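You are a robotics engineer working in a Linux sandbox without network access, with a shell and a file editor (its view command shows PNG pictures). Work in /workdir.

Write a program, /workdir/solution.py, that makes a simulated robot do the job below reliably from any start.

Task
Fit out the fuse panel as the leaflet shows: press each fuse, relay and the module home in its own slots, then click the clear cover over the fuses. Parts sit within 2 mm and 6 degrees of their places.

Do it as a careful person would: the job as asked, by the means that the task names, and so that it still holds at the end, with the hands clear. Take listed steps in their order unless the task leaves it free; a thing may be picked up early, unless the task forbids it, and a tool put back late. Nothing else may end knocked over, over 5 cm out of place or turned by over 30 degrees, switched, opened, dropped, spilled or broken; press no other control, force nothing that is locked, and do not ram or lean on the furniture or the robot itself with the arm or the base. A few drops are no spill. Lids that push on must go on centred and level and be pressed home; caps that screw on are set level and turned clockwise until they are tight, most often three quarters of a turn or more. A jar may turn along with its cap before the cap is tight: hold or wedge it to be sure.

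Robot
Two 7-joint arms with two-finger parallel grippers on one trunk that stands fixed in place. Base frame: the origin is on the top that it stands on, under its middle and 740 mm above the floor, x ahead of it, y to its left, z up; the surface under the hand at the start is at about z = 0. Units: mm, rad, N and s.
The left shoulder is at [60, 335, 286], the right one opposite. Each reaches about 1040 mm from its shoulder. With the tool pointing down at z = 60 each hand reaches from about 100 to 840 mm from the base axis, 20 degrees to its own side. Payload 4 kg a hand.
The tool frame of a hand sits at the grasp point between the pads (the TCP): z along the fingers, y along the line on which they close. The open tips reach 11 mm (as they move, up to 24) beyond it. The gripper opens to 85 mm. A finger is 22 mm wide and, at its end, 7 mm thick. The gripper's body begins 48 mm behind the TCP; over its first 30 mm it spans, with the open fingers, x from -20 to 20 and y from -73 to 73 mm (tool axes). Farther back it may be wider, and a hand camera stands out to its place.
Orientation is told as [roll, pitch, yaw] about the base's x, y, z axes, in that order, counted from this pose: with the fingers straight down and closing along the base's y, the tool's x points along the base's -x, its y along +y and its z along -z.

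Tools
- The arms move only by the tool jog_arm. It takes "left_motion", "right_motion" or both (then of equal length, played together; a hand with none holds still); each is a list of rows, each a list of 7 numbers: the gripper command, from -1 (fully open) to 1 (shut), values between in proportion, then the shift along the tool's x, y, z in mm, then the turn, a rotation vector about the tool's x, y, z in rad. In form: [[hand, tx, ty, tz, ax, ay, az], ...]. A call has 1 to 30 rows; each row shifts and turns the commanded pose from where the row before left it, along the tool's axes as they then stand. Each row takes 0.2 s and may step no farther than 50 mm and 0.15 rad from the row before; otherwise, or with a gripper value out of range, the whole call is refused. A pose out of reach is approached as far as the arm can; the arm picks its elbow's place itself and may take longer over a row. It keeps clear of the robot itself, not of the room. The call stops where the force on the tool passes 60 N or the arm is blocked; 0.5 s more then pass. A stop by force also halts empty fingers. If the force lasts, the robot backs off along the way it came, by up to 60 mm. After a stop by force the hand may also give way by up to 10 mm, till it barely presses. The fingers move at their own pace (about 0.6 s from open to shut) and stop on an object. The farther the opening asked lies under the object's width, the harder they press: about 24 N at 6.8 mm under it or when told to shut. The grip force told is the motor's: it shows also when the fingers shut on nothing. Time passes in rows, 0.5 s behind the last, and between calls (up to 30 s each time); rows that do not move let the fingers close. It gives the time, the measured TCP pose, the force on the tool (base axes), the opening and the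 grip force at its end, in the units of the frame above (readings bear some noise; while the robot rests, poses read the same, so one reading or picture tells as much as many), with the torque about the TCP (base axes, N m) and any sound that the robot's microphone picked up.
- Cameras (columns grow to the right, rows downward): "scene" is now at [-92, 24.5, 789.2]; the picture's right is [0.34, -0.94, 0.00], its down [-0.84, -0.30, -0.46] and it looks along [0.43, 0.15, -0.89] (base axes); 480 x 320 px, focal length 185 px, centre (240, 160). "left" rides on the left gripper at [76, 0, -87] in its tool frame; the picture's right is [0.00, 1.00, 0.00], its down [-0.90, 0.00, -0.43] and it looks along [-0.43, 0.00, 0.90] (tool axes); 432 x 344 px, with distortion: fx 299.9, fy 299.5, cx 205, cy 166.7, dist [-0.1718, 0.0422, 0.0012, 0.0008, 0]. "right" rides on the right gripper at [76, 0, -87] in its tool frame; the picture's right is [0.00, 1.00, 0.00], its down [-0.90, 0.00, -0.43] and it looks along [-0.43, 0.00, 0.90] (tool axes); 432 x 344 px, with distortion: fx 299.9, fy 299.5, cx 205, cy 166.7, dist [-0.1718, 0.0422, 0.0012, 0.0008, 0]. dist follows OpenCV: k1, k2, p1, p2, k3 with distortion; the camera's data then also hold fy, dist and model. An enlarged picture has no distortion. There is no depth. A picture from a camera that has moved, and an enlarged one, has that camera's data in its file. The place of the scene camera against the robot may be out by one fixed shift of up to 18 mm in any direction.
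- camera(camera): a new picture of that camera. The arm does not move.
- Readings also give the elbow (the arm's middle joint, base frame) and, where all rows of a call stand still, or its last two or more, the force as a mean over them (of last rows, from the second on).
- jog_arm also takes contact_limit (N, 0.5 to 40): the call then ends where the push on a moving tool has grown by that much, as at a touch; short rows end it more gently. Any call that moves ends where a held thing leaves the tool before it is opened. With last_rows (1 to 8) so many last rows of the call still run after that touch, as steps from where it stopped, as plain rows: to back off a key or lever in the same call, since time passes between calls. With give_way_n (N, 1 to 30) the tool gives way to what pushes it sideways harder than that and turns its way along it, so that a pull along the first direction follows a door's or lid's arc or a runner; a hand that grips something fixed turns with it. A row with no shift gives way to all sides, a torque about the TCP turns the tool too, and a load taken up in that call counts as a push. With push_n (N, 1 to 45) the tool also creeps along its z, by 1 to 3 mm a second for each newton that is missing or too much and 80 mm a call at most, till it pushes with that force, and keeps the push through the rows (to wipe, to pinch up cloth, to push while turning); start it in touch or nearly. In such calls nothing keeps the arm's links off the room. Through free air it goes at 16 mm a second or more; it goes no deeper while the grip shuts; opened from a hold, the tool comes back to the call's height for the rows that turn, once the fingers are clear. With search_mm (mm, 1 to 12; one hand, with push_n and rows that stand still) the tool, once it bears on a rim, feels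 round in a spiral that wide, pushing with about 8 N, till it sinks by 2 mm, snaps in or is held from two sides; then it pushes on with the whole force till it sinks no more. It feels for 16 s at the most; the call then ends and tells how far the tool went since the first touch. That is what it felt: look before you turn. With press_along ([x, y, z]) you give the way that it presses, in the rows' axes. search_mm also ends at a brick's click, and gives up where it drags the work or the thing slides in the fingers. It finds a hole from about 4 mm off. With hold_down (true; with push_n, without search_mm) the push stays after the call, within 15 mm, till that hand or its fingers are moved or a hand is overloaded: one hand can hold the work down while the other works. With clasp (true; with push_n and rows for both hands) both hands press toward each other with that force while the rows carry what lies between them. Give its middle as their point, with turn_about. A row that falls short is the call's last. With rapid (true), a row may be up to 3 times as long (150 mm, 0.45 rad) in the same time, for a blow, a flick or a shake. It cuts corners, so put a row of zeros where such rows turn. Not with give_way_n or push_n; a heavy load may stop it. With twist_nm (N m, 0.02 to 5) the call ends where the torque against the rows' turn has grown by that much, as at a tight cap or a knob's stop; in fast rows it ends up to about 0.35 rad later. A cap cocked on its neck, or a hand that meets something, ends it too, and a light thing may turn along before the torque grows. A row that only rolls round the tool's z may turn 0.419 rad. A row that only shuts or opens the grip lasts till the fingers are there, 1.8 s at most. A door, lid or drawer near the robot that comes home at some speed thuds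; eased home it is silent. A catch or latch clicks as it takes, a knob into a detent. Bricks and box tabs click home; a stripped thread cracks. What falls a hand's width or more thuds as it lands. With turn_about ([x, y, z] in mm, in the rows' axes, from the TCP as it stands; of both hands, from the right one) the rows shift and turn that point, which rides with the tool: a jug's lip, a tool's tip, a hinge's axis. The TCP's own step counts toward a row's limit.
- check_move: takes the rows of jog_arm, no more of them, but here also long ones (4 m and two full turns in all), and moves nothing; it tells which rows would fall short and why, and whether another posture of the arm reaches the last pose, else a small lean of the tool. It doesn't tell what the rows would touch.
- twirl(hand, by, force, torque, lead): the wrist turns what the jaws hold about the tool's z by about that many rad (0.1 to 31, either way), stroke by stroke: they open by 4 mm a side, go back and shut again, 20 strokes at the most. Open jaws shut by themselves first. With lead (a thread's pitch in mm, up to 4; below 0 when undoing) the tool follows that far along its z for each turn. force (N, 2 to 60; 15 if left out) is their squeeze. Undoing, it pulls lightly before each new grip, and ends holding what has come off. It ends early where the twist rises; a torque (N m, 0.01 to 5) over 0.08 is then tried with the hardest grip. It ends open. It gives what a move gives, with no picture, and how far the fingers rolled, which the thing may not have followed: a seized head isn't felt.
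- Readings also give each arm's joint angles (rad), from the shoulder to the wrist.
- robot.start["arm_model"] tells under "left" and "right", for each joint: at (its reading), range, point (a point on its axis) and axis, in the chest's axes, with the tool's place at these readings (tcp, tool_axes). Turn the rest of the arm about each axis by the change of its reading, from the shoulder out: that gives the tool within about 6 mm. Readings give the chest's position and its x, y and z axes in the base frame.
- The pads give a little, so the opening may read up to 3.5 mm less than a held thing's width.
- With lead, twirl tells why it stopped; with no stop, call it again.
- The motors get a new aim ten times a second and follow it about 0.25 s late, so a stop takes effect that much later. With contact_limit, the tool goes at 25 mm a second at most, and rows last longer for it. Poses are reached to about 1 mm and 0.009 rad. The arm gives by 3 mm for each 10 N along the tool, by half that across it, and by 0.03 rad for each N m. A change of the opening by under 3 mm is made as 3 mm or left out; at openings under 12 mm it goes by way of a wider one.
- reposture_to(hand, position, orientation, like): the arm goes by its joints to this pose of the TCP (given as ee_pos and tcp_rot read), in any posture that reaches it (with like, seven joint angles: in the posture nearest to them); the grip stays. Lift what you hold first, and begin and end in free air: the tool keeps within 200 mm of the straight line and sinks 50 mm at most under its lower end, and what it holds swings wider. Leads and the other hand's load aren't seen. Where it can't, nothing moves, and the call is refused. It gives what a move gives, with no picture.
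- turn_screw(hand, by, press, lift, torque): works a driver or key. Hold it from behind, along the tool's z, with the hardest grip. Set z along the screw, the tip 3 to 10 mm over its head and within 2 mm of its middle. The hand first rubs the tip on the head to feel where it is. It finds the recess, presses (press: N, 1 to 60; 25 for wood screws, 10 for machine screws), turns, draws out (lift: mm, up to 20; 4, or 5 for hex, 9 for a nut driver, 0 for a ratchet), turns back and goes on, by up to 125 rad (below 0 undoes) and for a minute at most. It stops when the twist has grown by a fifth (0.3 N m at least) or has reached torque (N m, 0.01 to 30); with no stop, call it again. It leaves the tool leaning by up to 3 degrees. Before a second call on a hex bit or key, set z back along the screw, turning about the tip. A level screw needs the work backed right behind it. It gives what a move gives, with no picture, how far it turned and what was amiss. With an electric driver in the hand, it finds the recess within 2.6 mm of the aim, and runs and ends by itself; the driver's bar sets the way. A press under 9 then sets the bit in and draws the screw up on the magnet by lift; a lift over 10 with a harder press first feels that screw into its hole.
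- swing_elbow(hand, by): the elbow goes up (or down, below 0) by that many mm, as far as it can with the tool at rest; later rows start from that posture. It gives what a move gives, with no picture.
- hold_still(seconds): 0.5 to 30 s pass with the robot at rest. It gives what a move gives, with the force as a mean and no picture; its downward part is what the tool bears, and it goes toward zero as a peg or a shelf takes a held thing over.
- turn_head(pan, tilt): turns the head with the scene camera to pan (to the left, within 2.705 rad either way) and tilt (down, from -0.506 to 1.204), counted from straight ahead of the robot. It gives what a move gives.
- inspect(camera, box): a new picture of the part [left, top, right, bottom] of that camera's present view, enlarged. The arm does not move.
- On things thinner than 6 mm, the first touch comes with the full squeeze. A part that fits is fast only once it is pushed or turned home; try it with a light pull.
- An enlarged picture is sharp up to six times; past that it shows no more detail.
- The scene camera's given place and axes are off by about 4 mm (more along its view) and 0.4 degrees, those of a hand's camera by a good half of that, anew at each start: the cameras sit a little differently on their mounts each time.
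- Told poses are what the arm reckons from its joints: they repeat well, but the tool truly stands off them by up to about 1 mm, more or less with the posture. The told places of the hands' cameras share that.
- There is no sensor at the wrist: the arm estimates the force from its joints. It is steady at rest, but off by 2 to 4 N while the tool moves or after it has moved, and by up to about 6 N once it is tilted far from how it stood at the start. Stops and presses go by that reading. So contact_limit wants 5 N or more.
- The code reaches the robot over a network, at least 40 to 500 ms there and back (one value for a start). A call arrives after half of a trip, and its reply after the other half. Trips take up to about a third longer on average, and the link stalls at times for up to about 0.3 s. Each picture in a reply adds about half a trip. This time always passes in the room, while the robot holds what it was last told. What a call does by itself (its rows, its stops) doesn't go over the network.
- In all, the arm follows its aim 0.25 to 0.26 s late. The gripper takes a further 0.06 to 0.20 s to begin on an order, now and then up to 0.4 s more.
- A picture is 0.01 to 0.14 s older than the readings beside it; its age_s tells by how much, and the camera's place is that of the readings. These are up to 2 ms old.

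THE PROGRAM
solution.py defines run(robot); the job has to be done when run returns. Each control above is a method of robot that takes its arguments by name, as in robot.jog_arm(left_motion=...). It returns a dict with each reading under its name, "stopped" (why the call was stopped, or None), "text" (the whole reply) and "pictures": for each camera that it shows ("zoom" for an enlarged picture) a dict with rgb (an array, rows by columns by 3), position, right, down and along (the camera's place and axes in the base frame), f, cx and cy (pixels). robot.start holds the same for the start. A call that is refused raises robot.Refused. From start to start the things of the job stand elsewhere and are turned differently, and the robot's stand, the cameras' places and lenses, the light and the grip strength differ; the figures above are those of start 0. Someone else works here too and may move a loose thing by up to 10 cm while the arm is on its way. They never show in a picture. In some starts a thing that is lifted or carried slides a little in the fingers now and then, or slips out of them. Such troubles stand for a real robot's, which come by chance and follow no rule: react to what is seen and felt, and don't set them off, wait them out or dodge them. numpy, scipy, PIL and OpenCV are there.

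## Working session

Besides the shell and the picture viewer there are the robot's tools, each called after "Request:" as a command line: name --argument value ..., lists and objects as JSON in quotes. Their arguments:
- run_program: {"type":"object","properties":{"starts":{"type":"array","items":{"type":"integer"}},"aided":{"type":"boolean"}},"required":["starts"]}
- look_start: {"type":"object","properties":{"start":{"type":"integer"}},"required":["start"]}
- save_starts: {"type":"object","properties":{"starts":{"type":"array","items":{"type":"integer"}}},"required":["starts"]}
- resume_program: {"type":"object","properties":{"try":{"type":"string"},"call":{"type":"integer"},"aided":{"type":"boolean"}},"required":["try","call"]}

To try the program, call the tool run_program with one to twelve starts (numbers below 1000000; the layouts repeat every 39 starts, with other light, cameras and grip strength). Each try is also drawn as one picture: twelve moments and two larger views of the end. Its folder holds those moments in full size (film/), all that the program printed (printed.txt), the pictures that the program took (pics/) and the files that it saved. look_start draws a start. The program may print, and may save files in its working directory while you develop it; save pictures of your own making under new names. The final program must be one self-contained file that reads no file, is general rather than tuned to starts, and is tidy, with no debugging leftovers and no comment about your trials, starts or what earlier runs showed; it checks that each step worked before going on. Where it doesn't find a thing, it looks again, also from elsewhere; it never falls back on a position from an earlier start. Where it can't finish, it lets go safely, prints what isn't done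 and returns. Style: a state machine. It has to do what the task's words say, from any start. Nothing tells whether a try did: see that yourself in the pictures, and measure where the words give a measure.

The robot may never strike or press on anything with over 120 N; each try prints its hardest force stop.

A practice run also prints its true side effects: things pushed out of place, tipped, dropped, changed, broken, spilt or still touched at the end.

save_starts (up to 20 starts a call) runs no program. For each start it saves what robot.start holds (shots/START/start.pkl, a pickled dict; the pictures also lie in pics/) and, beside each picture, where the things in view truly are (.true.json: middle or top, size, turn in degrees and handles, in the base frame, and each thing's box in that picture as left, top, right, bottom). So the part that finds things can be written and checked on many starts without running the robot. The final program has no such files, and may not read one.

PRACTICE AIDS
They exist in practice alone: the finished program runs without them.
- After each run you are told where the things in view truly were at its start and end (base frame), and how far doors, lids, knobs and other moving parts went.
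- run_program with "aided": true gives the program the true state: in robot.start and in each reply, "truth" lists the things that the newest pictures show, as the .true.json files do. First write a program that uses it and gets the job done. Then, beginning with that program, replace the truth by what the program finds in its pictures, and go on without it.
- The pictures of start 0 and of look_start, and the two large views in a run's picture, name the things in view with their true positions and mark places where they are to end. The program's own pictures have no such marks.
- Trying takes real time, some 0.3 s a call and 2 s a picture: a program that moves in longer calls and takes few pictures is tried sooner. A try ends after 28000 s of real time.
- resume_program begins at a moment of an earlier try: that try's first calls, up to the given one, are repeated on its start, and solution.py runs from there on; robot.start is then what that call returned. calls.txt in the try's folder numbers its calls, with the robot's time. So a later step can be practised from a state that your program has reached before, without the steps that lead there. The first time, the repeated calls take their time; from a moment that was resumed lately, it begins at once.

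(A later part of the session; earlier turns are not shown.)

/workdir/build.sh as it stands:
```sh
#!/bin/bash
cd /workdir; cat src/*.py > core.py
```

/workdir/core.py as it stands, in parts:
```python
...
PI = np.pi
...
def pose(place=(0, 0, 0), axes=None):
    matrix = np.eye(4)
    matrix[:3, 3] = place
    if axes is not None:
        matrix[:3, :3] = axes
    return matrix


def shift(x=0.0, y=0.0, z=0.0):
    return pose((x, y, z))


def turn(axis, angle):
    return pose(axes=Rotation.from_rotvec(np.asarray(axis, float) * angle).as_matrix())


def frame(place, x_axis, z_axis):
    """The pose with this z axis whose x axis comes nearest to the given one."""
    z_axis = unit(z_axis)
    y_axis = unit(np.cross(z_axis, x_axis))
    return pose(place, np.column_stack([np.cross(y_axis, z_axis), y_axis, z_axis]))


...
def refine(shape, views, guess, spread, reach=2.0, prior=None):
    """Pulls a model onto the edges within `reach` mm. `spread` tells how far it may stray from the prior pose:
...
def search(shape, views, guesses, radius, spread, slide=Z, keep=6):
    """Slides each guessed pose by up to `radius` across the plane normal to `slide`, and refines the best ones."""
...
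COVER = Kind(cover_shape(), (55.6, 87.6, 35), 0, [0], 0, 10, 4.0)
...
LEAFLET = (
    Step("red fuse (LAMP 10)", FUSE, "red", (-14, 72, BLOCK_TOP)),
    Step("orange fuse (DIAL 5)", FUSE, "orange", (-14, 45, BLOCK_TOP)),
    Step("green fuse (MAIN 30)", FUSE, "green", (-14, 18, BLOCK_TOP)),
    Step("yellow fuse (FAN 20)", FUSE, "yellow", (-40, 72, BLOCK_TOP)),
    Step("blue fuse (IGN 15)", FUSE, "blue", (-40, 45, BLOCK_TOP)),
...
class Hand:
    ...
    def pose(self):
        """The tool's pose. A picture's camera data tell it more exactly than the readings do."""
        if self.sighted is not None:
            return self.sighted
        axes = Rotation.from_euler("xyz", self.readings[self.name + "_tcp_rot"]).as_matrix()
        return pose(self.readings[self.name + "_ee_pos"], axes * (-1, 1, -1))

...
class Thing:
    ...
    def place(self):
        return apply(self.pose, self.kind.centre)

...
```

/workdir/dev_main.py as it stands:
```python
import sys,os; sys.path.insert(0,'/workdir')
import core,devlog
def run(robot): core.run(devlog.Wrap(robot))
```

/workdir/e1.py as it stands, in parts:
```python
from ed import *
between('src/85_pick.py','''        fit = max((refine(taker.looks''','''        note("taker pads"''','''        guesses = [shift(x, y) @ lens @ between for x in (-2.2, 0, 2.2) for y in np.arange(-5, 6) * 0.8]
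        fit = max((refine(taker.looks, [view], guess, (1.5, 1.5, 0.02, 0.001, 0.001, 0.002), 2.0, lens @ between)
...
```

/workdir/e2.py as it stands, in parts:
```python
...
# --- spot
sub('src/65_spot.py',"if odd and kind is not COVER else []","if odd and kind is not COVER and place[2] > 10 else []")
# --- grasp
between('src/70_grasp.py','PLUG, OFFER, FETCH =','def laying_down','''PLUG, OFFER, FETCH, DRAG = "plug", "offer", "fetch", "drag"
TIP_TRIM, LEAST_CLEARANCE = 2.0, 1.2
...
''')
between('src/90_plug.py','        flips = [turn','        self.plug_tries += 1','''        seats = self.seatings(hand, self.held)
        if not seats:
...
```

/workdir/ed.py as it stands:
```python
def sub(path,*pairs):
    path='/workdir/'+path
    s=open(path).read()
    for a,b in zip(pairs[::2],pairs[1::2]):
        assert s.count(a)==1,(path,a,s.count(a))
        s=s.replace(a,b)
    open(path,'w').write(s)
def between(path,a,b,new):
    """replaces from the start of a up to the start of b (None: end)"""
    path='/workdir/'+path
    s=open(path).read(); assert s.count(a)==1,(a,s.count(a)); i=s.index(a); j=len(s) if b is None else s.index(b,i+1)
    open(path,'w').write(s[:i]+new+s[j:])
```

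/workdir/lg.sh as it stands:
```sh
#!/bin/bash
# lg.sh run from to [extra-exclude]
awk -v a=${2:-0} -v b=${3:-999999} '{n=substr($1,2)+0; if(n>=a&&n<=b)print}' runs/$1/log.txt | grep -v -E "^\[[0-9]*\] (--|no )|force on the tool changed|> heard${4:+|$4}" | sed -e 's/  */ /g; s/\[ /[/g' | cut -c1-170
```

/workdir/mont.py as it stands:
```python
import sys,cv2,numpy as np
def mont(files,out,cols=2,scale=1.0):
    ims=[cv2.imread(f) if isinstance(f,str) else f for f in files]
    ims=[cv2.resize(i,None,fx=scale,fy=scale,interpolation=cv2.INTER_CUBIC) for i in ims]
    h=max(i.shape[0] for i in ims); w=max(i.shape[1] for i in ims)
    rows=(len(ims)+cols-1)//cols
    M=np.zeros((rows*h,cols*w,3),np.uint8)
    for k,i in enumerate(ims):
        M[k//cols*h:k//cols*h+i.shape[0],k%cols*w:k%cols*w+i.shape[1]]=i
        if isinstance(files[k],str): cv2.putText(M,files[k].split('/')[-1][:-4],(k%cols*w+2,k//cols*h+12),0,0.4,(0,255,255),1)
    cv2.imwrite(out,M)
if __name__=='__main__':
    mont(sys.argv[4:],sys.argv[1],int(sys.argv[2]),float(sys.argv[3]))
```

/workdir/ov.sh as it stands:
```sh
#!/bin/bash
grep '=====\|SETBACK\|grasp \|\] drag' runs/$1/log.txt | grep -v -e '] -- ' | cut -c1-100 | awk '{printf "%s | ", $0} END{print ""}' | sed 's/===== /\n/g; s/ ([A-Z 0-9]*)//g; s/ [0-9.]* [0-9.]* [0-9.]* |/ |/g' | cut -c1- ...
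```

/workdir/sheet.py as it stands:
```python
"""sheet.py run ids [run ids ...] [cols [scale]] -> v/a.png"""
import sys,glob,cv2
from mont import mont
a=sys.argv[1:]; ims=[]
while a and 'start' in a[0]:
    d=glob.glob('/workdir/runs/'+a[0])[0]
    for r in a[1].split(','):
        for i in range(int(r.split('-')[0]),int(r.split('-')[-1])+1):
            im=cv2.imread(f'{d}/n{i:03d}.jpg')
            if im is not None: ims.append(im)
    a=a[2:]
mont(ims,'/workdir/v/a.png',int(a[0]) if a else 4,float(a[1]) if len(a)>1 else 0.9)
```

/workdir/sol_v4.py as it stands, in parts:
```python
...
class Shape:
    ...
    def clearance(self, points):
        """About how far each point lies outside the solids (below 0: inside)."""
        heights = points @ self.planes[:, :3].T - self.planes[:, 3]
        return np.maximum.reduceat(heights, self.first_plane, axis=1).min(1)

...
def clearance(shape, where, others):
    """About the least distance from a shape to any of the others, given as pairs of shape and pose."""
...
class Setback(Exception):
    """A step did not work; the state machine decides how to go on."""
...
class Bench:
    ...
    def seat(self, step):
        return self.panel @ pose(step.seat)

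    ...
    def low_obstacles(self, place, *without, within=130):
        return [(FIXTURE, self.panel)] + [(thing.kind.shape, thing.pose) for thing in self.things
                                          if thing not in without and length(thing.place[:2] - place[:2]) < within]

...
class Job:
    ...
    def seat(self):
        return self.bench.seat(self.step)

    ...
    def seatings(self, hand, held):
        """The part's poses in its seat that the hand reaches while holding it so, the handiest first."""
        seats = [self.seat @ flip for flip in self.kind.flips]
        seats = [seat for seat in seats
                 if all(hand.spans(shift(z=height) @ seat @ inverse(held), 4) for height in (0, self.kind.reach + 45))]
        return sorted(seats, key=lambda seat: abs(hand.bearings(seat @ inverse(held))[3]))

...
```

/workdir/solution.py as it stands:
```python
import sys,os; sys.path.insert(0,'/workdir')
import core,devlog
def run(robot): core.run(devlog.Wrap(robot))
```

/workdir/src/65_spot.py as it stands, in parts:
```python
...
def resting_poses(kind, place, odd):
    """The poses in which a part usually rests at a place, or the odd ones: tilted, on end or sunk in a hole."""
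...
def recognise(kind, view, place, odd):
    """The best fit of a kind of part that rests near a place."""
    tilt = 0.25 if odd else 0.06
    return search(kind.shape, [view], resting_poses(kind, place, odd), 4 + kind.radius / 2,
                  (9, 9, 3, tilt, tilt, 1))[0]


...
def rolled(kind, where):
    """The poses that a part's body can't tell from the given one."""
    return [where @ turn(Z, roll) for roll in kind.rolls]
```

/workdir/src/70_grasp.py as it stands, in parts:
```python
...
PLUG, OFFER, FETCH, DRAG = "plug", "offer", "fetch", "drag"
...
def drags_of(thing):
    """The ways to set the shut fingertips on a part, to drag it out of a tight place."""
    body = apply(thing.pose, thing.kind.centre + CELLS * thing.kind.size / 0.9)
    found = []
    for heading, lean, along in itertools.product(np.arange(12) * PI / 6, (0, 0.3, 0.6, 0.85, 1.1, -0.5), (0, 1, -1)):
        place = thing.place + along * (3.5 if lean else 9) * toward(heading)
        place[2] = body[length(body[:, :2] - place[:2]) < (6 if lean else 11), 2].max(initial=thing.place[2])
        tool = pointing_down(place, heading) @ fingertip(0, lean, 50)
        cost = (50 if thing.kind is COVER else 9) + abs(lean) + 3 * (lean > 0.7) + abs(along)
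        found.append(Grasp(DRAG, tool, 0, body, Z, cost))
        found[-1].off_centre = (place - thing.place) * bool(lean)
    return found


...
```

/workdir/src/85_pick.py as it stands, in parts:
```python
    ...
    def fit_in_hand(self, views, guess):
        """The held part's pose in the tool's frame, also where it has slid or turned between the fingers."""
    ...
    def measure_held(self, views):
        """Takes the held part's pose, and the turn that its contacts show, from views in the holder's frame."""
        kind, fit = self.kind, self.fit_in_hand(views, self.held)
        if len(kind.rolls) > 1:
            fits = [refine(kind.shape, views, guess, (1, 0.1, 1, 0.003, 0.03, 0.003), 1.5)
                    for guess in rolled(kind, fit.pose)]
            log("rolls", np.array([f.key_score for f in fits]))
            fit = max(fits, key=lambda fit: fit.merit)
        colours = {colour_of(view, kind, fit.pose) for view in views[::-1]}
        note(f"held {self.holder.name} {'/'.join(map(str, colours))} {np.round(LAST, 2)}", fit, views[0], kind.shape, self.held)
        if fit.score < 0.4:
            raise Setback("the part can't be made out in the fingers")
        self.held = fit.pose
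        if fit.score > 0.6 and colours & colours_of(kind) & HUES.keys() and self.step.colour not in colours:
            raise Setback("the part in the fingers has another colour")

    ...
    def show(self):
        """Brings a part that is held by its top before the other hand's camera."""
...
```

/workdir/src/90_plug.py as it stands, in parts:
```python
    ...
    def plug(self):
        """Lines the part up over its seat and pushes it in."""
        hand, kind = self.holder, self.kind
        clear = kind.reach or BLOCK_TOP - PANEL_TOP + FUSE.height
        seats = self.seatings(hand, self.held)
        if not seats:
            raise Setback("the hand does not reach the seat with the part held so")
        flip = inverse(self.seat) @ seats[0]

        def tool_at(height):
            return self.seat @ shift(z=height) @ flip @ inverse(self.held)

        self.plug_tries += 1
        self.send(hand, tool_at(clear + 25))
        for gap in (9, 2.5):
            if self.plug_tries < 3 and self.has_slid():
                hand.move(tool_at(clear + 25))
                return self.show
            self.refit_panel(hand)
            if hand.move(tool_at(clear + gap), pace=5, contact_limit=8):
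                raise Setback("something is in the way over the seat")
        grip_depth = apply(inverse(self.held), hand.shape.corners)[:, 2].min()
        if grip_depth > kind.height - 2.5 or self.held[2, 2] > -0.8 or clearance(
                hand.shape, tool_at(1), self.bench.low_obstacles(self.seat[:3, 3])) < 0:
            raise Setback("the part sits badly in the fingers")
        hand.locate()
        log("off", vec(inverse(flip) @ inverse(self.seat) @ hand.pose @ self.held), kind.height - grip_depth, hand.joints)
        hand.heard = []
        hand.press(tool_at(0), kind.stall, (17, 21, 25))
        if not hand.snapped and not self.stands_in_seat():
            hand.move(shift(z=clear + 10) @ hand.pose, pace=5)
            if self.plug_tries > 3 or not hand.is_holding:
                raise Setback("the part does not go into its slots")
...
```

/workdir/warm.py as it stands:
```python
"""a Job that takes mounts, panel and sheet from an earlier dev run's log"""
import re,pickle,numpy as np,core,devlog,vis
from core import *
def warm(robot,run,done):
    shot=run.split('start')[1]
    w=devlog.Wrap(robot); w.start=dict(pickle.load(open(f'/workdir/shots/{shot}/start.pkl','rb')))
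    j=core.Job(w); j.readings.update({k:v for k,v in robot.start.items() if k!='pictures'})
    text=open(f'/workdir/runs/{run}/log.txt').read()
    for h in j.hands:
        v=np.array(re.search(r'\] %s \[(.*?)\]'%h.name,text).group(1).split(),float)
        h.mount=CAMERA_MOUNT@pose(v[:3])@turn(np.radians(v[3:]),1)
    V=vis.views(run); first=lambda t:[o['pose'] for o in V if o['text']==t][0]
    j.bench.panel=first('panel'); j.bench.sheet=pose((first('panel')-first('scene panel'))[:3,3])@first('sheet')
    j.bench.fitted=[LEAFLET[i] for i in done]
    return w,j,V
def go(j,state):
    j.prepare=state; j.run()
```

```bash
cd /workdir && python - <<'E'
from ed import sub
sub('src/65_spot.py','''    """The best fit of a kind of part that rests near a place."""
    tilt = 0.25 if odd else 0.06
    return search(kind.shape, [view], resting_poses(kind, place, odd), 4 + kind.radius / 2,
                  (9, 9, 3, tilt, tilt, 1))[0]
''','''    """The best fit of a kind of part that rests near a place. One that stands on its top has the outline of an
    upright one, but its contacts show."""
    guesses, tilt = resting_poses(kind, place, odd), 0.25 if odd else 0.06
    leeway = 4 + kind.radius / 2, (9, 9, 3, tilt, tilt, 1)
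    fit = search(kind.shape, [view], guesses, *leeway)[0]
    if odd and kind is not COVER and fit.pose[2, 2] > 0.75 and fit.key_score < 0.3:
        upended = search(kind.shape, [view], [guess for guess in guesses if guess[2, 2] < -0.9], *leeway)[0]
        return upended if upended.merit > 0.8 else fit
    return fit
''')
sub('src/70_grasp.py','''    found = []
    for heading, lean, along in itertools.product(np.arange(12) * PI / 6,''','''    last_resort, found = thing.kind is COVER or thing.pose[2, 2] < -0.75, []
    for heading, lean, along in itertools.product(np.arange(12) * PI / 6,''','(50 if thing.kind is COVER else 9)','(50 if last_resort else 9)')
sub('src/85_pick.py','''        """Takes the held part's pose, and the turn that its contacts show, from views in the holder's frame."""
        kind, fit = self.kind, self.fit_in_hand(views, self.held)
        if len(kind.rolls) > 1:
            fits = [refine(kind.shape, views, guess, (1, 0.1, 1, 0.003, 0.03, 0.003), 1.5)
                    for guess in rolled(kind, fit.pose)]
            log("rolls", np.array([f.key_score for f in fits]))
            fit = max(fits, key=lambda fit: fit.merit)
''','''        """Takes the held part's pose, and the turn that its contacts show, from views in the holder's frame. One that
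        was taken for upright and shows no contacts may be upside down."""
        kind, fit = self.kind, self.fit_in_hand(views, self.held)

        def best_of(*poses):
            return max((refine(kind.shape, views, guess, (1, 0.1, 1, 0.003, 0.03, 0.003), 1.5)
                        for where in poses for guess in rolled(kind, where)), key=lambda fit: fit.merit)

        if len(kind.rolls) > 1:
            fit = best_of(fit.pose)
            if self.grasp.purpose == PLUG and fit.key_score < 0.3:
                log("no contacts", fit.score, fit.key_score)
                fit = best_of(fit.pose, fit.pose @ shift(z=kind.height) @ turn(X, PI))
''')
E
./build.sh; cat > dev_up.py <<'E'
import sys,os; sys.path.insert(0,'/workdir')
from warm import *
BLIND=False
CASES={'517':('073_start517',9,(407,99,0)),'199':('054_start199',10,(410,6,0)),'438':('060_start438',10,(435,-130,0))}
def run(robot):
    name,i,at=CASES[os.getcwd().split('start')[-1].split('_')[0]]
    w,j,V=warm(robot,name,range(i))
    if BLIND:
        def rec(kind,view,place,odd):
            tilt=0.25 if odd else 0.06
            g=[x for x in resting_poses(kind,place,odd) if x[2,2]>-.9]
            return search(kind.shape,[view],g,4+kind.radius/2,(9,9,3,tilt,tilt,1))[0]
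        core.recognise=rec
    j.step=LEAFLET[i]; j.rounds[j.step]=2; j.last_seen=np.array(at,float)
    for s in LEAFLET[i+1:]: j.rounds[s]=99
    go(j,j.choose)
E
cp dev_up.py solution.py
```

```text
(no output)
```

Request:
resume_program --try "073_start517" --call 936 --aided true

```text
start 517: the program ran to its end; ended at 1617 s after 98 calls; force stops 0; side effects: none; picture: runs/075_start517/film.png
truly, at the start (base frame, mm): yellow fuse middle [387.0, 340.0, 2.0], turned 65.0 degrees; black relay middle [135.0, -67.0, 14.0], turned -107.0 degrees; blue relay middle [365.0, -175.0, 14.0], turned -68.0 degrees; black relay middle [134.0, -173.0, 14.0], turned -87.0 degrees; flasher relay middle [413.0, 37.0, 15.0], turned -74.0 degrees; ignition module middle [441.0, 127.0, 12.0], turned -41.0 degrees; fuse cover middle [389.0, 229.0, 18.0], turned -165.0 degrees; ignition holder middle [377.0, -52.0, 7.0], turned -90.0 degrees; relay holder middle [264.0, -62.0, 7.0], turned -90.0 degrees; fuse panel leaflet middle [612.0, 233.0, 133.0], turned -86.0 degrees; fuse holder middle [268.0, 333.0, 7.0], turned -90.0 degrees; red banded input gear middle [312.0, -252.0, 10.0], turned -90.0 degrees; input shaft middle [442.0, -325.0, 59.0], turned -90.0 degrees; yellow banded input gear middle [357.0, -317.0, 10.0], turned -90.0 degrees; blue banded input gear middle [267.0, -322.0, 10.0], turned -90.0 degrees; output shaft middle [442.0, -379.0, 59.0], turned -90.0 degrees
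truly, at the end (base frame, mm): green fuse middle [260.0, 156.0, 32.0], turned 90.0 degrees; yellow fuse middle [234.0, 210.0, 32.0], turned -90.0 degrees; blue fuse middle [234.0, 183.0, 32.0], turned 90.0 degrees; black relay middle [307.0, 210.0, 30.0], turned -90.0 degrees; blue relay middle [307.0, 164.0, 30.0], turned -90.0 degrees; black relay middle [307.0, 118.0, 30.0], turned -90.0 degrees; flasher relay middle [413.0, 37.0, 15.0], turned -74.0 degrees; ignition module middle [249.0, 82.0, 39.0], turned -90.0 degrees; fuse cover middle [392.0, 233.0, 18.0], turned -161.0 degrees; output shaft middle [442.0, -379.0, 59.0], turned -90.0 degrees; blue banded output gear middle [267.0, -707.0, 10.0], turned -90.0 degrees; large knurled nut middle [432.0, -467.0, 8.0], turned 180.0 degrees; white banded output gear middle [372.0, -717.0, 10.0], turned -90.0 degrees; ball bearing middle [272.0, -397.0, 5.0], turned -90.0 degrees; ball bearing middle [347.0, -397.0, 5.0], turned -90.0 degrees; input shaft middle [442.0, -325.0, 59.0], turned -90.0 degrees
Not done: flasher relay, fuse cover
```

```bash
cd /workdir && ./ov.sh 075_start517; sed -i 's/^BLIND=False/BLIND=os.path.exists("\/workdir\/blind")/' dev_up.py; cp dev_up.py solution.py; touch blind
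```

```text
[0] 
ignition module | [27] grasp left fetch 9.08 | [49] 
ignition module | [50] grasp left offer 1 | 
```

Request:
resume_program --try "073_start517" --call 936 --aided true

```text
start 517: the program ran to its end; ended at 1676 s after 136 calls; force stops 0; side effects: none; picture: runs/076_start517/film.png
truly, at the start (base frame, mm): yellow fuse middle [387.0, 340.0, 2.0], turned 65.0 degrees; black relay middle [135.0, -67.0, 14.0], turned -107.0 degrees; blue relay middle [365.0, -175.0, 14.0], turned -68.0 degrees; black relay middle [134.0, -173.0, 14.0], turned -87.0 degrees; flasher relay middle [413.0, 37.0, 15.0], turned -74.0 degrees; ignition module middle [441.0, 127.0, 12.0], turned -41.0 degrees; fuse cover middle [389.0, 229.0, 18.0], turned -165.0 degrees; ignition holder middle [377.0, -52.0, 7.0], turned -90.0 degrees; relay holder middle [264.0, -62.0, 7.0], turned -90.0 degrees; fuse panel leaflet middle [612.0, 233.0, 133.0], turned -86.0 degrees; fuse holder middle [268.0, 333.0, 7.0], turned -90.0 degrees; red banded input gear middle [312.0, -252.0, 10.0], turned -90.0 degrees; input shaft middle [442.0, -325.0, 59.0], turned -90.0 degrees; yellow banded input gear middle [357.0, -317.0, 10.0], turned -90.0 degrees; blue banded input gear middle [267.0, -322.0, 10.0], turned -90.0 degrees; output shaft middle [442.0, -379.0, 59.0], turned -90.0 degrees
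truly, at the end (base frame, mm): red fuse middle [260.0, 210.0, 32.0], turned -90.0 degrees; orange fuse middle [260.0, 183.0, 32.0], turned 90.0 degrees; green fuse middle [260.0, 156.0, 32.0], turned 90.0 degrees; yellow fuse middle [234.0, 210.0, 32.0], turned -90.0 degrees; blue fuse middle [234.0, 183.0, 32.0], turned 90.0 degrees; purple fuse middle [234.0, 156.0, 32.0], turned 90.0 degrees; black relay middle [307.0, 210.0, 30.0], turned -90.0 degrees; blue relay middle [307.0, 164.0, 30.0], turned -90.0 degrees; black relay middle [307.0, 118.0, 30.0], turned -90.0 degrees; flasher relay middle [413.0, 37.0, 15.0], turned -74.0 degrees; ignition module middle [249.0, 82.0, 39.0], turned -90.0 degrees; fuse cover middle [389.0, 229.0, 18.0], turned -165.0 degrees; output shaft middle [442.0, -379.0, 59.0], turned -90.0 degrees; blue banded output gear middle [267.0, -707.0, 10.0], turned -90.0 degrees; large knurled nut middle [432.0, -467.0, 8.0], turned 180.0 degrees; white banded output gear middle [372.0, -717.0, 10.0], turned -90.0 degrees
Not done: flasher relay, fuse cover
```

Request:
resume_program --try "060_start438" --call 652 --aided true

```text
start 438: the program ran to its end; ended at 1278 s after 119 calls; force stops 0; side effects: none; picture: runs/077_start438/film.png
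truly, at the start (base frame, mm): red fuse middle [413.0, 64.0, 2.0], turned -169.0 degrees; green fuse middle [351.0, 440.0, 2.0], turned -110.0 degrees; yellow fuse middle [383.0, 26.0, 2.0], turned -144.0 degrees; blue fuse middle [463.0, 160.0, 2.0], turned -109.0 degrees; purple fuse middle [468.0, 306.0, 2.0], turned 87.0 degrees; black relay middle [133.0, -35.0, 14.0], turned -95.0 degrees; blue relay middle [399.0, 143.0, 14.0], turned 114.0 degrees; black relay middle [467.0, -78.0, 14.0], turned 41.0 degrees; flasher relay middle [460.0, -164.0, 15.0], turned 179.0 degrees; ignition module middle [220.0, -207.0, 12.0], turned -64.0 degrees; fuse cover middle [402.0, 227.0, 18.0], turned -5.0 degrees; input shaft middle [442.0, -325.0, 59.0], turned -90.0 degrees; ignition holder middle [377.0, -52.0, 7.0], turned -90.0 degrees; red banded input gear middle [312.0, -252.0, 10.0], turned -90.0 degrees; fuse panel leaflet middle [612.0, 25.0, 133.0], turned -89.0 degrees; output shaft middle [442.0, -379.0, 59.0], turned -90.0 degrees
truly, at the end (base frame, mm): red fuse middle [260.0, 210.0, 32.0], turned 90.0 degrees; orange fuse middle [260.0, 183.0, 32.0], turned 90.0 degrees; green fuse middle [260.0, 156.0, 32.0], turned 90.0 degrees; yellow fuse middle [234.0, 210.0, 32.0], turned 90.0 degrees; blue fuse middle [234.0, 183.0, 32.0], turned 90.0 degrees; purple fuse middle [234.0, 156.0, 32.0], turned 90.0 degrees; black relay middle [307.0, 118.0, 30.0], turned -90.0 degrees; blue relay middle [307.0, 164.0, 30.0], turned -90.0 degrees; black relay middle [307.0, 210.0, 30.0], turned -90.0 degrees; flasher relay middle [307.0, 68.0, 34.0], turned -90.0 degrees; ignition module middle [249.0, 82.0, 39.0], turned -90.0 degrees; fuse cover middle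 [402.0, 227.0, 18.0], turned -5.0 degrees; output shaft middle [442.0, -379.0, 59.0], turned -90.0 degrees; blue banded output gear middle [267.0, -707.0, 10.0], turned -90.0 degrees; large knurled nut middle [432.0, -467.0, 8.0], turned -180.0 degrees; white banded output gear middle [372.0, -717.0, 10.0], turned -90.0 degrees
Not done: fuse cover
```

```bash
cd /workdir && rm blind; for r in 076_start517 077_start438; do ./lg.sh $r 0 999 'own|panel|push|pads' | cut -c1-140 | head -24; echo; done
```

```text
[0] ===== ignition module
[5] FOUND flasher grey [210. 0.02 93. ] p=0.22 [417. 40. 15.] #1 s=0.75 k=0.75 [400.65 35.66 15.14 -66.5 67.13 -48.91]
[35] FOUND module orange [22.19 0.82 134. ] p=0.28 [406. 99. 21.] #22 s=0.80 k=0.00 [406.24 98.44 -0.77 -0.17 -0.86 -88. ]
[43] grasp left plug 0 24.0 36.0 0.32
[46] above #30 s=0.90 k=0.00 [1.01 0.58 -0.35 -0.97 3.19 -179.37]
[51] width 24.0 [0.1 0.9 -0.1] 43.7 [0.54 -0.47 -0.13] [0.21 0.72 -0.58 1.97 0.72 0.63 -1.32]
[59] held left orange [19.65 0.71 159. ] #32 s=0.64 k=0.43 [0.3 -2.69 46.71 -177.55 -0. 0.97]
[63] unreached 145 [248.01 80.95 56.77 -1.57 2.57 89.92]
[64] unreached 215 [248.01 80.95 56.77 -1.57 2.57 89.92]
[65] unreached 320 [248.01 80.95 56.77 -1.57 2.57 89.92]
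[67] untwist left [-1.82 0.33 -1.42 1.62 0.33 1.47 -0.33]
[68] untwisted [-1.26 0.11 -0.56 1.64 0.06 1.42 -0.01]
[69] unreached 145 [248.01 80.95 56.77 -1.57 2.57 89.92]
[70] unreached 215 [248.01 80.95 56.77 -1.57 2.57 89.92]
[71] unreached 320 [248.01 80.95 56.77 -1.57 2.57 89.92]
[71] SETBACK ignition module plug the left hand has no way to where it is needed
[84] FOUND module orange [20. 0.68 173. ] p=0.42 [396. 128. 13.] #34 s=0.86 k=0.65 [386.49 108.13 11.99 -85.53 -58.71 -87.11]
[85] FOUND cover grey [38.57 0.15 93. ] p=0.22 [388. 230. 18.] #35 s=0.69 k=0.53 [387.72 229.88 0.45 0.16 -0.14 105.48]
[85] ===== ignition module
[86] grasp left offer 1 58.0 65.0 0.32
[89] above #36 s=0.81 k=0.66 [-1.19 0.53 1.24 -0.11 -0.43 1.85]
[94] width 58.0 [0.7 0.3 -0.2] 44.2 [-0.29 0.35 0.18] [-0.13 1.06 -1.14 2.01 1.23 0.99 0.31]
[99] held left orange [18.73 0.69 124.5 ] #37 s=0.73 k=0.67 [0.59 0.05 -1.47 -0.09 -0.86 -0.01]
[102] meet 0 [-0.62 1. -0.82 1.9 -0.2 0.79 -1.6 ] [0.44 0.79 -0. 1.71 -1.16 0.99 0.24]

[0] ===== flasher relay
[20] FOUND flasher grey [0. 0.01 77. ] p=0.30 [435. -129. 26.] #10 s=0.61 k=0.00 [433.92 -129.39 8.98 0.81 3.64 94.1 ]
[25] grasp right plug 0 30.0 42.0 0.4
[28] above #15 s=0.60 k=0.00 [-1.17 2.28 -3.63 -5.88 0.6 36.32]
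[33] width 30.0 [-0.5 0.2 1. ] 44.9 [-0.55 -0.32 0.22] [0.21 0.83 -0.53 1.7 0.53 0.98 2.86]
[41] held right grey [211.76 0.17 102. ] #17 s=0.53 k=0.28 [0.2 -1.47 28.78 -127.96 124.06 1.98]
[44] SETBACK flasher relay plug the hand does not reach the seat with the part held so
[59] FOUND cover grey [41.54 0.12 113. ] p=0.24 [402. 227. 18.] #21 s=0.85 k=0.72 [401.85 227.21 -0.62 0.11 1.02 84.5 ]
[59] ===== flasher relay
[67] FOUND flasher grey [215.56 0.19 144. ] p=0.21 [397. 155. 15.] #23 s=0.81 k=0.74 [389.84 170.66 15.26 -6.7 111.47 -103.77]
[70] grasp left offer 1 30.0 42.0 0.4
[73] above #24 s=0.85 k=0.82 [0.87 -0.09 0.07 0.47 -0.24 -0.34]
[78] width 30.0 [-0.9 -0.1 1.9] 45.2 [0.58 -0.31 0.15] [0.31 0.63 -0.19 2.11 0.28 0.42 -2.71]
[82] held left grey [215.29 0.11 74.5 ] #25 s=0.78 k=0.78 [0.23 0.39 0.28 -0.39 -0.83 -1.65]
[85] meet 0 [-0.65 1.03 -0.89 1.9 -0.1 0.78 -1.69] [0.49 0.81 0.09 1.7 -1.19 1.05 0.27]
[87] held left grey [206.25 0.11 74. ] #28 s=0.68 k=0.81 [0.03 -0.22 -0.13 0.11 0.41 0.1 ]
[89] taken 17.0 29.6 [-1.8 -0.8 -0.1] [-0.3 0.6 -2.1]
[93] held right grey [200. 0.08 75. ] #30 s=0.71 k=0.77 [0.4 -0.35 0.65 -0.69 -1.01 0.09]
[96] untwist left [-1.82 0.41 -1.52 1.62 0.41 1.51 -0.42]
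[97] untwisted [-1.25 0.11 -0.55 1.63 0.06 1.42 -0.01]
[106] off [0.21 0.12 13.77 -0.05 0.16 -0.35] 18.05 [0.98 0.66 -0.03 1.74 -0.01 0.74 1.89]
[113] touch 0.43 ['snap']
[116] pressed 0.53 ['snap']
[119] END ['fuse cover'] 1277.4 [('fuse cover', 18.0)]
```

Request:
resume_program --try "060_start438" --call 652 --aided true

```text
start 438: the program ran to its end; ended at 1238 s after 97 calls; force stops 0; side effects: none; picture: runs/078_start438/film.png
truly, at the start (base frame, mm): red fuse middle [413.0, 64.0, 2.0], turned -169.0 degrees; green fuse middle [351.0, 440.0, 2.0], turned -110.0 degrees; yellow fuse middle [383.0, 26.0, 2.0], turned -144.0 degrees; blue fuse middle [463.0, 160.0, 2.0], turned -109.0 degrees; purple fuse middle [468.0, 306.0, 2.0], turned 87.0 degrees; black relay middle [133.0, -35.0, 14.0], turned -95.0 degrees; blue relay middle [399.0, 143.0, 14.0], turned 114.0 degrees; black relay middle [467.0, -78.0, 14.0], turned 41.0 degrees; flasher relay middle [460.0, -164.0, 15.0], turned 179.0 degrees; ignition module middle [220.0, -207.0, 12.0], turned -64.0 degrees; fuse cover middle [402.0, 227.0, 18.0], turned -5.0 degrees; input shaft middle [442.0, -325.0, 59.0], turned -90.0 degrees; ignition holder middle [377.0, -52.0, 7.0], turned -90.0 degrees; red banded input gear middle [312.0, -252.0, 10.0], turned -90.0 degrees; fuse panel leaflet middle [612.0, 25.0, 133.0], turned -89.0 degrees; output shaft middle [442.0, -379.0, 59.0], turned -90.0 degrees
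truly, at the end (base frame, mm): orange fuse middle [260.0, 183.0, 32.0], turned 90.0 degrees; green fuse middle [260.0, 156.0, 32.0], turned 90.0 degrees; yellow fuse middle [234.0, 210.0, 32.0], turned 90.0 degrees; blue fuse middle [234.0, 183.0, 32.0], turned 90.0 degrees; black relay middle [307.0, 118.0, 30.0], turned -90.0 degrees; blue relay middle [307.0, 164.0, 30.0], turned -90.0 degrees; black relay middle [307.0, 210.0, 30.0], turned -90.0 degrees; flasher relay middle [307.0, 68.0, 34.0], turned -89.0 degrees; ignition module middle [249.0, 82.0, 39.0], turned -90.0 degrees; fuse cover middle [402.0, 227.0, 18.0], turned -5.0 degrees; output shaft middle [442.0, -379.0, 59.0], turned -90.0 degrees; blue banded output gear middle [267.0, -707.0, 10.0], turned -90.0 degrees; large knurled nut middle [432.0, -467.0, 8.0], turned -180.0 degrees; white banded output gear middle [372.0, -717.0, 10.0], turned -90.0 degrees; ball bearing middle [272.0, -397.0, 5.0], turned -90.0 degrees; ball bearing middle [347.0, -397.0, 5.0], turned -90.0 degrees
Not done: fuse cover
```

```bash
cd /workdir && ./ov.sh 078_start438; python - <<'E'
from ed import sub
sub('src/90_plug.py','''        seats = self.seatings(hand, self.held)
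        if not seats:
''','''        if self.held[2, 2] > -0.8:
            raise Setback("the part does not point out of the fingers")
        seats = self.seatings(hand, self.held)
        if not seats:
''','''        if grip_depth > kind.height - 2.5 or self.held[2, 2] > -0.8 or clearance(
                hand.shape, tool_at(1), self.bench.low_obstacles(self.seat[:3, 3])) < 0:
''','''        room = clearance(hand.shape, tool_at(1), self.bench.low_obstacles(self.seat[:3, 3]))
        if grip_depth > kind.height - 2.5 or room < 0:
''')
E
python final.py; cp solution.py sol_v4.py; cp dev_main.py solution.py; ./lg.sh 073_start521 180 260 | grep -v -E "pads|rolls|own" | cut -c1-150 | head -40;  ./lg.sh 073_start521 585 680 | grep -v -E "pads|rolls|own" | cut -c1-150 | head -50
```

```text
[0] 
flasher relay | [25] grasp right fetch 8.6 | [47] 
flasher relay | [50] grasp left offer 1 | 
2044 lines
[181] above #45 s=0.90 k=0.89 [-0.81 0.11 -0.13 0.64 1.59 1.44]
[184] SETBACK green fuse (MAIN 30) pick the fingers met something
[186] ===== green fuse (MAIN 30)
[190] FOUND fuse green [134.07 0.71 114. ] p=0.80 [484. 221. 3.] #46 s=0.84 k=0.87 [485.11 227.59 1.57 73.76 63.67 -78.72]
[194] grasp left fetch 5.37 18.3 30.3 0.9
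[197] above #50 s=0.92 k=0.90 [-0.68 0.15 -0.66 0.32 0.86 1.24]
[200] SETBACK green fuse (MAIN 30) pick the fingers met something
[202] ===== green fuse (MAIN 30)
[206] FOUND fuse green [134.3 0.74 116. ] p=0.80 [484. 221. 3.] #51 s=0.84 k=0.88 [485.31 227.31 2.05 74.11 63.4 -78.42]
[210] grasp left fetch 5.37 18.3 30.3 0.9
[213] above #55 s=0.91 k=0.91 [-1.28 0.36 -0.18 0.36 0.67 0.72]
[216] SETBACK green fuse (MAIN 30) pick the fingers met something
[218] ===== green fuse (MAIN 30)
[222] FOUND fuse green [134.16 0.66 135. ] p=0.76 [485. 221. 3.] #56 s=0.82 k=0.70 [484.71 227.68 0.47 73.53 63.61 -79.17]
[226] grasp left fetch 6.27 18.3 30.3 0.6
[229] above #60 s=0.88 k=0.89 [-0.57 -0.52 -0.22 0.11 1.49 1.45]
[234] width 19.1 [-0.5 -2. 6.7] 33.7 [0.83 0.72 -1.06] [0.33 0.76 -0.16 1.83 0.58 0.72 0.81]
[246] FOUND fuse green [135. 0.61 170. ] p=0.90 [405. -163. 3.] #61 s=0.92 k=0.87 [401.8 -158.77 3.68 42.44 79.23 -45.01]
[249] ===== green fuse (MAIN 30)
[252] grasp right offer 1 18.3 30.3 0.28
[255] above #65 s=0.92 k=0.90 [0.18 1.19 0.3 0.08 0.98 0.02]
[260] width 18.3 [1.2 1.1 1.2] 34.0 [-0.55 0.18 -0.93] [0.58 0.65 0.1 2.07 -0.05 0.43 1.7 ]
[586] touch 0.93 ['snap']
[587] push 25 [-0.13 -0. 0.73] [-1.4 -0.5 23.4] ['snap']
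[589] pressed 0.93 ['snap']
[589] ===== black relay (HORN)
[593] grasp left offer 1 28.0 40.0 0.32
[596] above #147 s=0.79 k=0.72 [-0.5 1.09 0.77 -1.04 -0.42 3.06]
[599] SETBACK black relay (HORN) pick the fingers met something
[601] ===== black relay (HORN)
[605] FOUND relay grey [210. 0.05 85. ] p=0.40 [385. 154. 14.] #148 s=0.85 k=0.82 [374.18 161.7 13.29 -48.2 94.48 -95.11]
[606] grasp left offer 1.6 28.0 40.0 0.27
[609] above #149 s=0.81 k=0.79 [-0.63 0.19 0.95 -1.14 0.4 -0.24]
[612] SETBACK black relay (HORN) pick the fingers met something
[614] ===== black relay (HORN)
[618] FOUND relay grey [210. 0.05 82. ] p=0.39 [385. 154. 14.] #150 s=0.84 k=0.80 [374.35 161.35 13.33 -48.24 94.57 -95.04]
[621] grasp right offer 1.6 28.0 40.0 0.3
[625] above #151 s=0.85 k=0.77 [-0.63 1.27 1.04 -0.91 0.41 -0.05]
[628] SETBACK black relay (HORN) pick the fingers met something
[630] ===== black relay (HORN)
[634] FOUND relay grey [270. 0.03 115. ] p=0.22 [385. 155. 14.] #152 s=0.86 k=0.86 [374.52 161.63 12.67 -47.77 95.64 -94.14]
[637] grasp left fetch 5.56 28.0 40.0 0.64
[640] above #153 s=0.89 k=0.80 [0.47 0.63 -0.91 -0.49 0.04 -0.72]
[643] SETBACK black relay (HORN) pick the fingers met something
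[645] ===== black relay (HORN)
[649] FOUND relay grey [200. 0.04 79. ] p=0.40 [385. 154. 14.] #154 s=0.84 k=0.80 [374.31 161.46 13.32 -48.31 94.42 -95.14]
[650] grasp left fetch 5.56 28.0 40.0 0.64
[653] above #155 s=0.79 k=0.78 [-0.81 0.19 0.67 -0.81 0.4 0.07]
[656] SETBACK black relay (HORN) pick the fingers met something
[658] ===== black relay (HORN)
[662] FOUND relay grey [210. 0.05 87. ] p=0.40 [385. 154. 14.] #156 s=0.84 k=0.79 [374.29 161.59 13.31 -48.22 94.48 -95.07]
[663] grasp left fetch 6.16 28.0 40.0 0.48
[666] above #157 s=0.87 k=0.82 [-0.17 0.65 -1.16 -0.37 0.26 -0.05]
[671] width 28.1 [-1.2 -0.6 2.5] 34.1 [-0.63 -0.25 -0.25] [0.42 0.64 -0.1 2.09 0.13 0.43 0.02]
```

```bash
cd /workdir && awk '{n=substr($1,2)+0; if((n>=181&&n<=184)||(n>=197&&n<=200)||(n>=596&&n<=599)||(n>=609&&n<=612)||(n>=625&&n<=628)||(n>=640&&n<=643))print}' runs/073_start521/log.txt | cut -c1-330; python sheet.py 073_start521 45,147,151,153 4 0.8; sed -n 1,42p devlog.py
```

```text
[181] above #45 s=0.90 k=0.89 [-0.81  0.11 -0.13  0.64  1.59  1.44]
[184]    > stopped in row 5 (left hand): the force on the tool changed by as much as was asked; the commanded pose now lies on the row's line, as far along as the tool got
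[184] SETBACK green fuse (MAIN 30) pick the fingers met something
[184] -- recover
[197] above #50 s=0.92 k=0.90 [-0.68  0.15 -0.66  0.32  0.86  1.24]
[200]    > stopped in row 5 (left hand): the force on the tool changed by as much as was asked; the commanded pose now lies on the row's line, as far along as the tool got
[200] SETBACK green fuse (MAIN 30) pick the fingers met something
[200] -- recover
[596] above #147 s=0.79 k=0.72 [-0.5   1.09  0.77 -1.04 -0.42  3.06]
[599]    > stopped in row 5 (left hand): the force on the tool changed by as much as was asked; the commanded pose now lies on the row's line, as far along as the tool got
[599] SETBACK black relay (HORN) pick the fingers met something
[599] -- recover
[609] above #149 s=0.81 k=0.79 [-0.63  0.19  0.95 -1.14  0.4  -0.24]
[612]    > stopped in row 6 (left hand): the force on the tool changed by as much as was asked; the commanded pose now lies on the row's line, as far along as the tool got
[612] SETBACK black relay (HORN) pick the fingers met something
[612] -- recover
[625] above #151 s=0.85 k=0.77 [-0.63  1.27  1.04 -0.91  0.41 -0.05]
[628]    > stopped in row 6 (right hand): the force on the tool changed by as much as was asked; the commanded pose now lies on the row's line, as far along as the tool got
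[628] SETBACK black relay (HORN) pick the fingers met something
[628] -- recover
[640] above #153 s=0.89 k=0.80 [ 0.47  0.63 -0.91 -0.49  0.04 -0.72]
[643]    > stopped in row 6 (left hand): the force on the tool changed by as much as was asked; the commanded pose now lies on the row's line, as far along as the tool got
[643] SETBACK black relay (HORN) pick the fingers met something
[643] -- recover
"""dev logging: Wrap(robot), note(), log()"""
import core,pickle,numpy as np,cv2,time,traceback
from vis import overlay,mont,vec
class Wrap:
    def __init__(s,r): s.r=r; s.start=r.start; s.Refused=r.Refused; s.n=0; s.last=None; s.truth={}; s.see(r.start); ROB.append(s)
    def see(s,r):
        for t in r.get('truth') or []:
            k=t['name']
            if k=='black relay':
                o=[n for n in s.truth if n.startswith(k)]
                near=[n for n in o if np.hypot(*np.subtract(s.truth[n]['centre'],t['centre'])[:2])<20]
                k=near[0] if near else k+str(len(o))
            s.truth[k]=t
    def __getattr__(s,k):
        f=getattr(s.r,k)
        def g(**kw):
            r=f(**kw); s.n+=1; s.last=r
            if r['pictures']: s.see(r)
            for p in r['pictures'].values(): p['rgb']=np.ascontiguousarray(p['rgb']); PICS.append((s.n+1,p['rgb'])); del PICS[:-12]
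            if k=='jog_arm':
                t=r['text']; extra=[l for l in t.split('\n') if not l.startswith(('left','right','time_s','chest','head'))]
                if extra: log('   >',' | '.join(extra)[:260])
            return r
        return g
PICS=[]; DUMP=open('views.pkl','wb'); SH=[]; ROB=[]; LOG=open('log.txt','w'); VIEWS=[]
def log(*a):
    a=[round(float(x),2) if isinstance(x,(float,np.floating)) else x for x in a]
    print(f'[{ROB[0].n}]' if ROB else '',*a,file=LOG,flush=True)
def note(text,fit,view,shape,ref=None):
    log(text,f'#{len(SH)} s={fit.score:.2f} k={fit.key_score:.2f}',vec(fit.pose) if ref is None else vec(core.inverse(ref)@fit.pose))
    n=[n for n,r in PICS if r is view.rgb]
    pickle.dump(dict(i=len(SH),text=text,pic=n[0] if n else None,camera=view.camera,blockers=[(name_of(b),w) for b,w in view.blockers],shape=name_of(shape),pose=fit.pose),DUMP); DUMP.flush()
    SH.append(overlay(view,[(shape,fit.pose)],1.0,f'{len(SH)} {text} {fit.score:.2f}'))
    cv2.imwrite(f'n{len(SH)-1:03d}.jpg',SH[-1],[1,88]); SH[-1]=None
def name_of(b):
    for k,v in vars(core).items():
        if v is b: return k
        if isinstance(v,core.Kind) and v.shape is b: return k+'.shape'
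    return 'hand_shape(%.1f)'%max(0,2*np.abs(b.corners[:,1]).min())
def show(view,items,text=''):
    SH.append(overlay(view,items,1.0,f'{len(SH)} {text}')); cv2.imwrite(f'n{len(SH)-1:03d}.jpg',SH[-1],[1,88])
MV=[]
```

View /workdir/v/a.png

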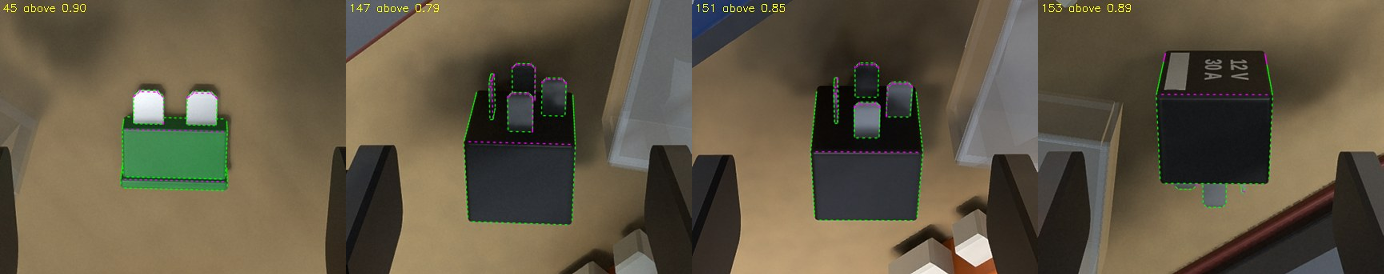

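```bash
cd /workdir && grep -n " cover " runs/073_start521/log.txt | grep -v "=====" | cut -c1-140 | head -20; for s in 507 510 514 517 524 528 531 535 538 541 544; do echo $s $(grep -m1 "FOUND cover" runs/073_start$s/log.txt | cut -c1-90); done
```

```text
11:[29] no cover grey [ 39.18   0.37 134.  ] p=-0.02 [142. 207.  19.] #5 s=0.10 k=0.24 [ 142.43  207.16   -0.39   -1.3    -1.71 -111.45]
12:[30] no cover grey [214.29   0.09  75.  ] p=0.09 [234. 183.  38.] #6 s=0.64 k=0.20 [237.79 184.06  14.09  -0.96  -1.86  -0.24]
13:[31] no cover grey [ 32.73   0.05 103.5 ] p=0.00 [ 62. 310.  20.] #7 s=0.13 k=0.00 [ 61.02 312.08  -0.56   2.7    0.45  88.03]
16:[37] FOUND cover grey [ 60.     0.05 111.  ] p=0.31 [390. 266.  18.] #10 s=0.84 k=0.75 [390.35 266.49   0.85  -0.24  -1.21 135.45]
105:[192] no cover grey [ 45.71   0.29 143.  ] p=-0.02 [453. 212.  18.] #48 s=0.18 k=0.37 [452.59 212.44   0.05   0.94  -0.99 132.56]
106:[193] no cover grey [ 38.75   0.35 137.  ] p=0.00 [529. 220.  17.] #49 s=0.25 k=0.43 [524.85 220.55   0.18  22.2    0.17 174.7 ]
119:[208] no cover grey [ 50.     0.24 149.  ] p=-0.01 [447. 213.  18.] #53 s=0.30 k=0.58 [442.85 216.25   1.     5.2   16.6  -46.18]
120:[209] no cover grey [ 38.49   0.35 153.  ] p=-0.00 [530. 226.  18.] #54 s=0.25 k=0.45 [525.33 225.38   0.73  -1.41  14.59  -4.03]
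133:[224] no cover grey [ 45.    0.3 149. ] p=-0.02 [453. 213.  18.] #58 s=0.18 k=0.37 [452.23 212.97   0.15   0.8   -0.93 132.33]
134:[225] no cover grey [ 39.23   0.35 148.  ] p=0.00 [530. 229.  18.] #59 s=0.23 k=0.41 [526.06 229.     0.8   -1.37  13.45  -4.01]
144:[248] no cover yellow [ 40.62   0.35 187.  ] p=-0.01 [ 396. -154.   18.] #63 s=0.14 k=0.05 [ 396.14 -153.74    0.08    0.03    0.33    0
145:[249] no cover yellow [ 40.34   0.35 168.  ] p=-0.01 [ 396. -154.   18.] #64 s=0.14 k=0.05 [ 396.17 -153.8     0.13    0.33    0.48    0
219:[371] no cover grey [ 36.     0.33 137.  ] p=-0.02 [166. 156.  18.] #92 s=0.14 k=0.04 [166.76 156.14   0.99  -0.6   -0.96  90.16]
220:[372] no cover grey [ 33.91   0.35 130.  ] p=-0.00 [179. 141.  18.] #93 s=0.22 k=0.02 [179.54 141.35   0.19   0.01  -0.99   0.31]
267:[446] no cover grey [ 30.     0.34 145.  ] p=-0.01 [163. 151.  19.] #109 s=0.19 k=0.22 [163.12 150.38   1.55  -2.03  -0.56  90.08]
268:[447] no cover grey [ 29.45   0.34 160.  ] p=-0.01 [163. 150.  21.] #110 s=0.17 k=0.23 [164.18 149.88   2.39   1.81  -3.47 -92.11]
564:[868] SETBACK fuse cover plug the left hand did not get where it was sent (stopped in row 6 (left hand): the held thing left the tool; t
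569:[874] FOUND cover grey [ 50.     0.09 128.  ] p=0.26 [425.  80.  18.] #204 s=0.83 k=0.66 [424.81  79.97   0.03   0.49  -0.34  89.45]
507 [40] FOUND cover grey [ 45. 0.18 114. ] p=0.20 [375. 315. 18.] #13 s=0.88 k=0.89 [37
510 [41] FOUND cover grey [ 36.77 0.27 113. ] p=0.15 [431. 602. 18.] #11 s=0.81 k=0.77 [ 4
514 [69] FOUND cover grey [ 36.92 0.12 108. ] p=0.28 [371. 113. 18.] #24 s=0.77 k=0.65 [37
517 [36] FOUND cover grey [150. 0.02 109. ] p=0.31 [388. 230. 18.] #9 s=0.80 k=0.58 [387
524 [44] FOUND cover grey [ 34.05 0.17 109. ] p=0.18 [452. 203. 18.] #13 s=0.65 k=0.61 [45
528 [64] FOUND cover grey [185.45 0.07 154. ] p=0.25 [355. 76. 18.] #19 s=0.83 k=0.67 [35
531 [183] FOUND cover grey [ 33.75 0.23 138. ] p=0.20 [447. 274. 18.] #49 s=0.80 k=0.67 [4
535 [615] FOUND cover grey [ 42. 0.08 125. ] p=0.21 [ 57. 445. 18.] #167 s=0.75 k=0.60 [
538 [66] FOUND cover grey [ 30. 0.11 111. ] p=0.21 [361. 371. 18.] #22 s=0.83 k=0.73 [ 3
541 [48] FOUND cover grey [ 36.92 0.11 115. ] p=0.15 [483. 623. 18.] #18 s=0.85 k=0.86 [48
544 [73] FOUND cover grey [46.15 0.13 99. ] p=0.22 [314. 556. 18.] #27 s=0.75 k=0.53 [314.0
```

```bash
cd /workdir && ./lg.sh 073_start521 815 870 'own|panel|push|pads' | cut -c1-140 | tail -12; ./lg.sh 073_start521 20 100 | grep FOUND | cut -c1-100; python sheet.py 073_start521 46,48,53,58 4 0.8
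```

```text
[838] pressed 0.57 ['snap']
[838] ===== fuse cover
[839] grasp left plug 0 8.0 20.0 0.28
[842] above #199 s=0.60 k=0.65 [-41.26 5.5 -2.47 5.51 1.08 -0.66]
[846] ===== fuse cover
[847] grasp left plug 0 8.0 20.0 0.31
[850] above #200 s=0.85 k=0.75 [-0.16 0.64 -3.16 -4.81 -0.76 1.73]
[855] width 8.2 [-0.5 -2.4 4.1] 33.7 [-0. -0.17 0.01] [0.27 0.56 0. 2.11 -0. 0.46 2.07]
[863] held left grey [25.71 0.14 146. ] #202 s=0.57 k=0.48 [0.06 -0.56 -3.2 -0.22 -0.19 -0.09]
[868] > stopped in row 6 (left hand): the held thing left the tool; the commanded pose is now the measured one
[868] SETBACK fuse cover plug the left hand did not get where it was sent (stopped in row 6 (left hand): the held thing left the tool; the c
[870] ===== fuse cover
[27] FOUND fuse purple [263.25 0.56 144. ] p=0.87 [108. 220. 3.] #3 s=0.92 k=0.90 [106.92 225.01 4.4
[28] FOUND fuse yellow [52.81 0.75 223. ] p=0.84 [153. 214. 3.] #4 s=0.90 k=0.90 [155.06 219.22 3.7 
[36] FOUND relay grey [204. 0.04 113. ] p=0.29 [385. 154. 15.] #9 s=0.74 k=0.65 [374.96 161.46 15.85
[37] FOUND cover grey [60. 0.05 111. ] p=0.31 [390. 266. 18.] #10 s=0.84 k=0.75 [390.35 266.49 0.85 
[41] FOUND module orange [22.32 0.75 166. ] p=0.25 [467. 150. 14.] #11 s=0.82 k=0.69 [444.72 145.8 1
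[42] FOUND fuse green [133.96 0.72 110. ] p=0.67 [485. 221. 3.] #12 s=0.88 k=0.91 [486.11 227.33 3.6
[43] FOUND fuse orange [30.45 0.73 182. ] p=0.53 [469. 292. 3.] #13 s=0.79 k=0.85 [464.1 287.88 4.05
[50] FOUND fuse blue [215.9 0.8 220. ] p=0.12 [244. 92. 22.] #14 s=0.67 k=0.00 [244.9 91.6 15.53 10.
[52] FOUND relay blue [219.33 0.64 185. ] p=1.30 [426. 30. 14.] #16 s=0.78 k=0.75 [436.04 38.22 13.7
[53] FOUND flasher grey [207.27 0.1 108. ] p=0.27 [371. 60. 15.] #17 s=0.75 k=0.68 [370.62 77.17 14.
[63] FOUND fuse red [0.57 0.77 138. ] p=0.54 [399. 454. 3.] #18 s=0.79 k=0.86 [393.14 452.15 4.65 -1
[73] FOUND relay grey [260. 0.03 90. ] p=0.43 [179. -182. 14.] #20 s=0.79 k=0.76 [166.93 -185.86 11.
```

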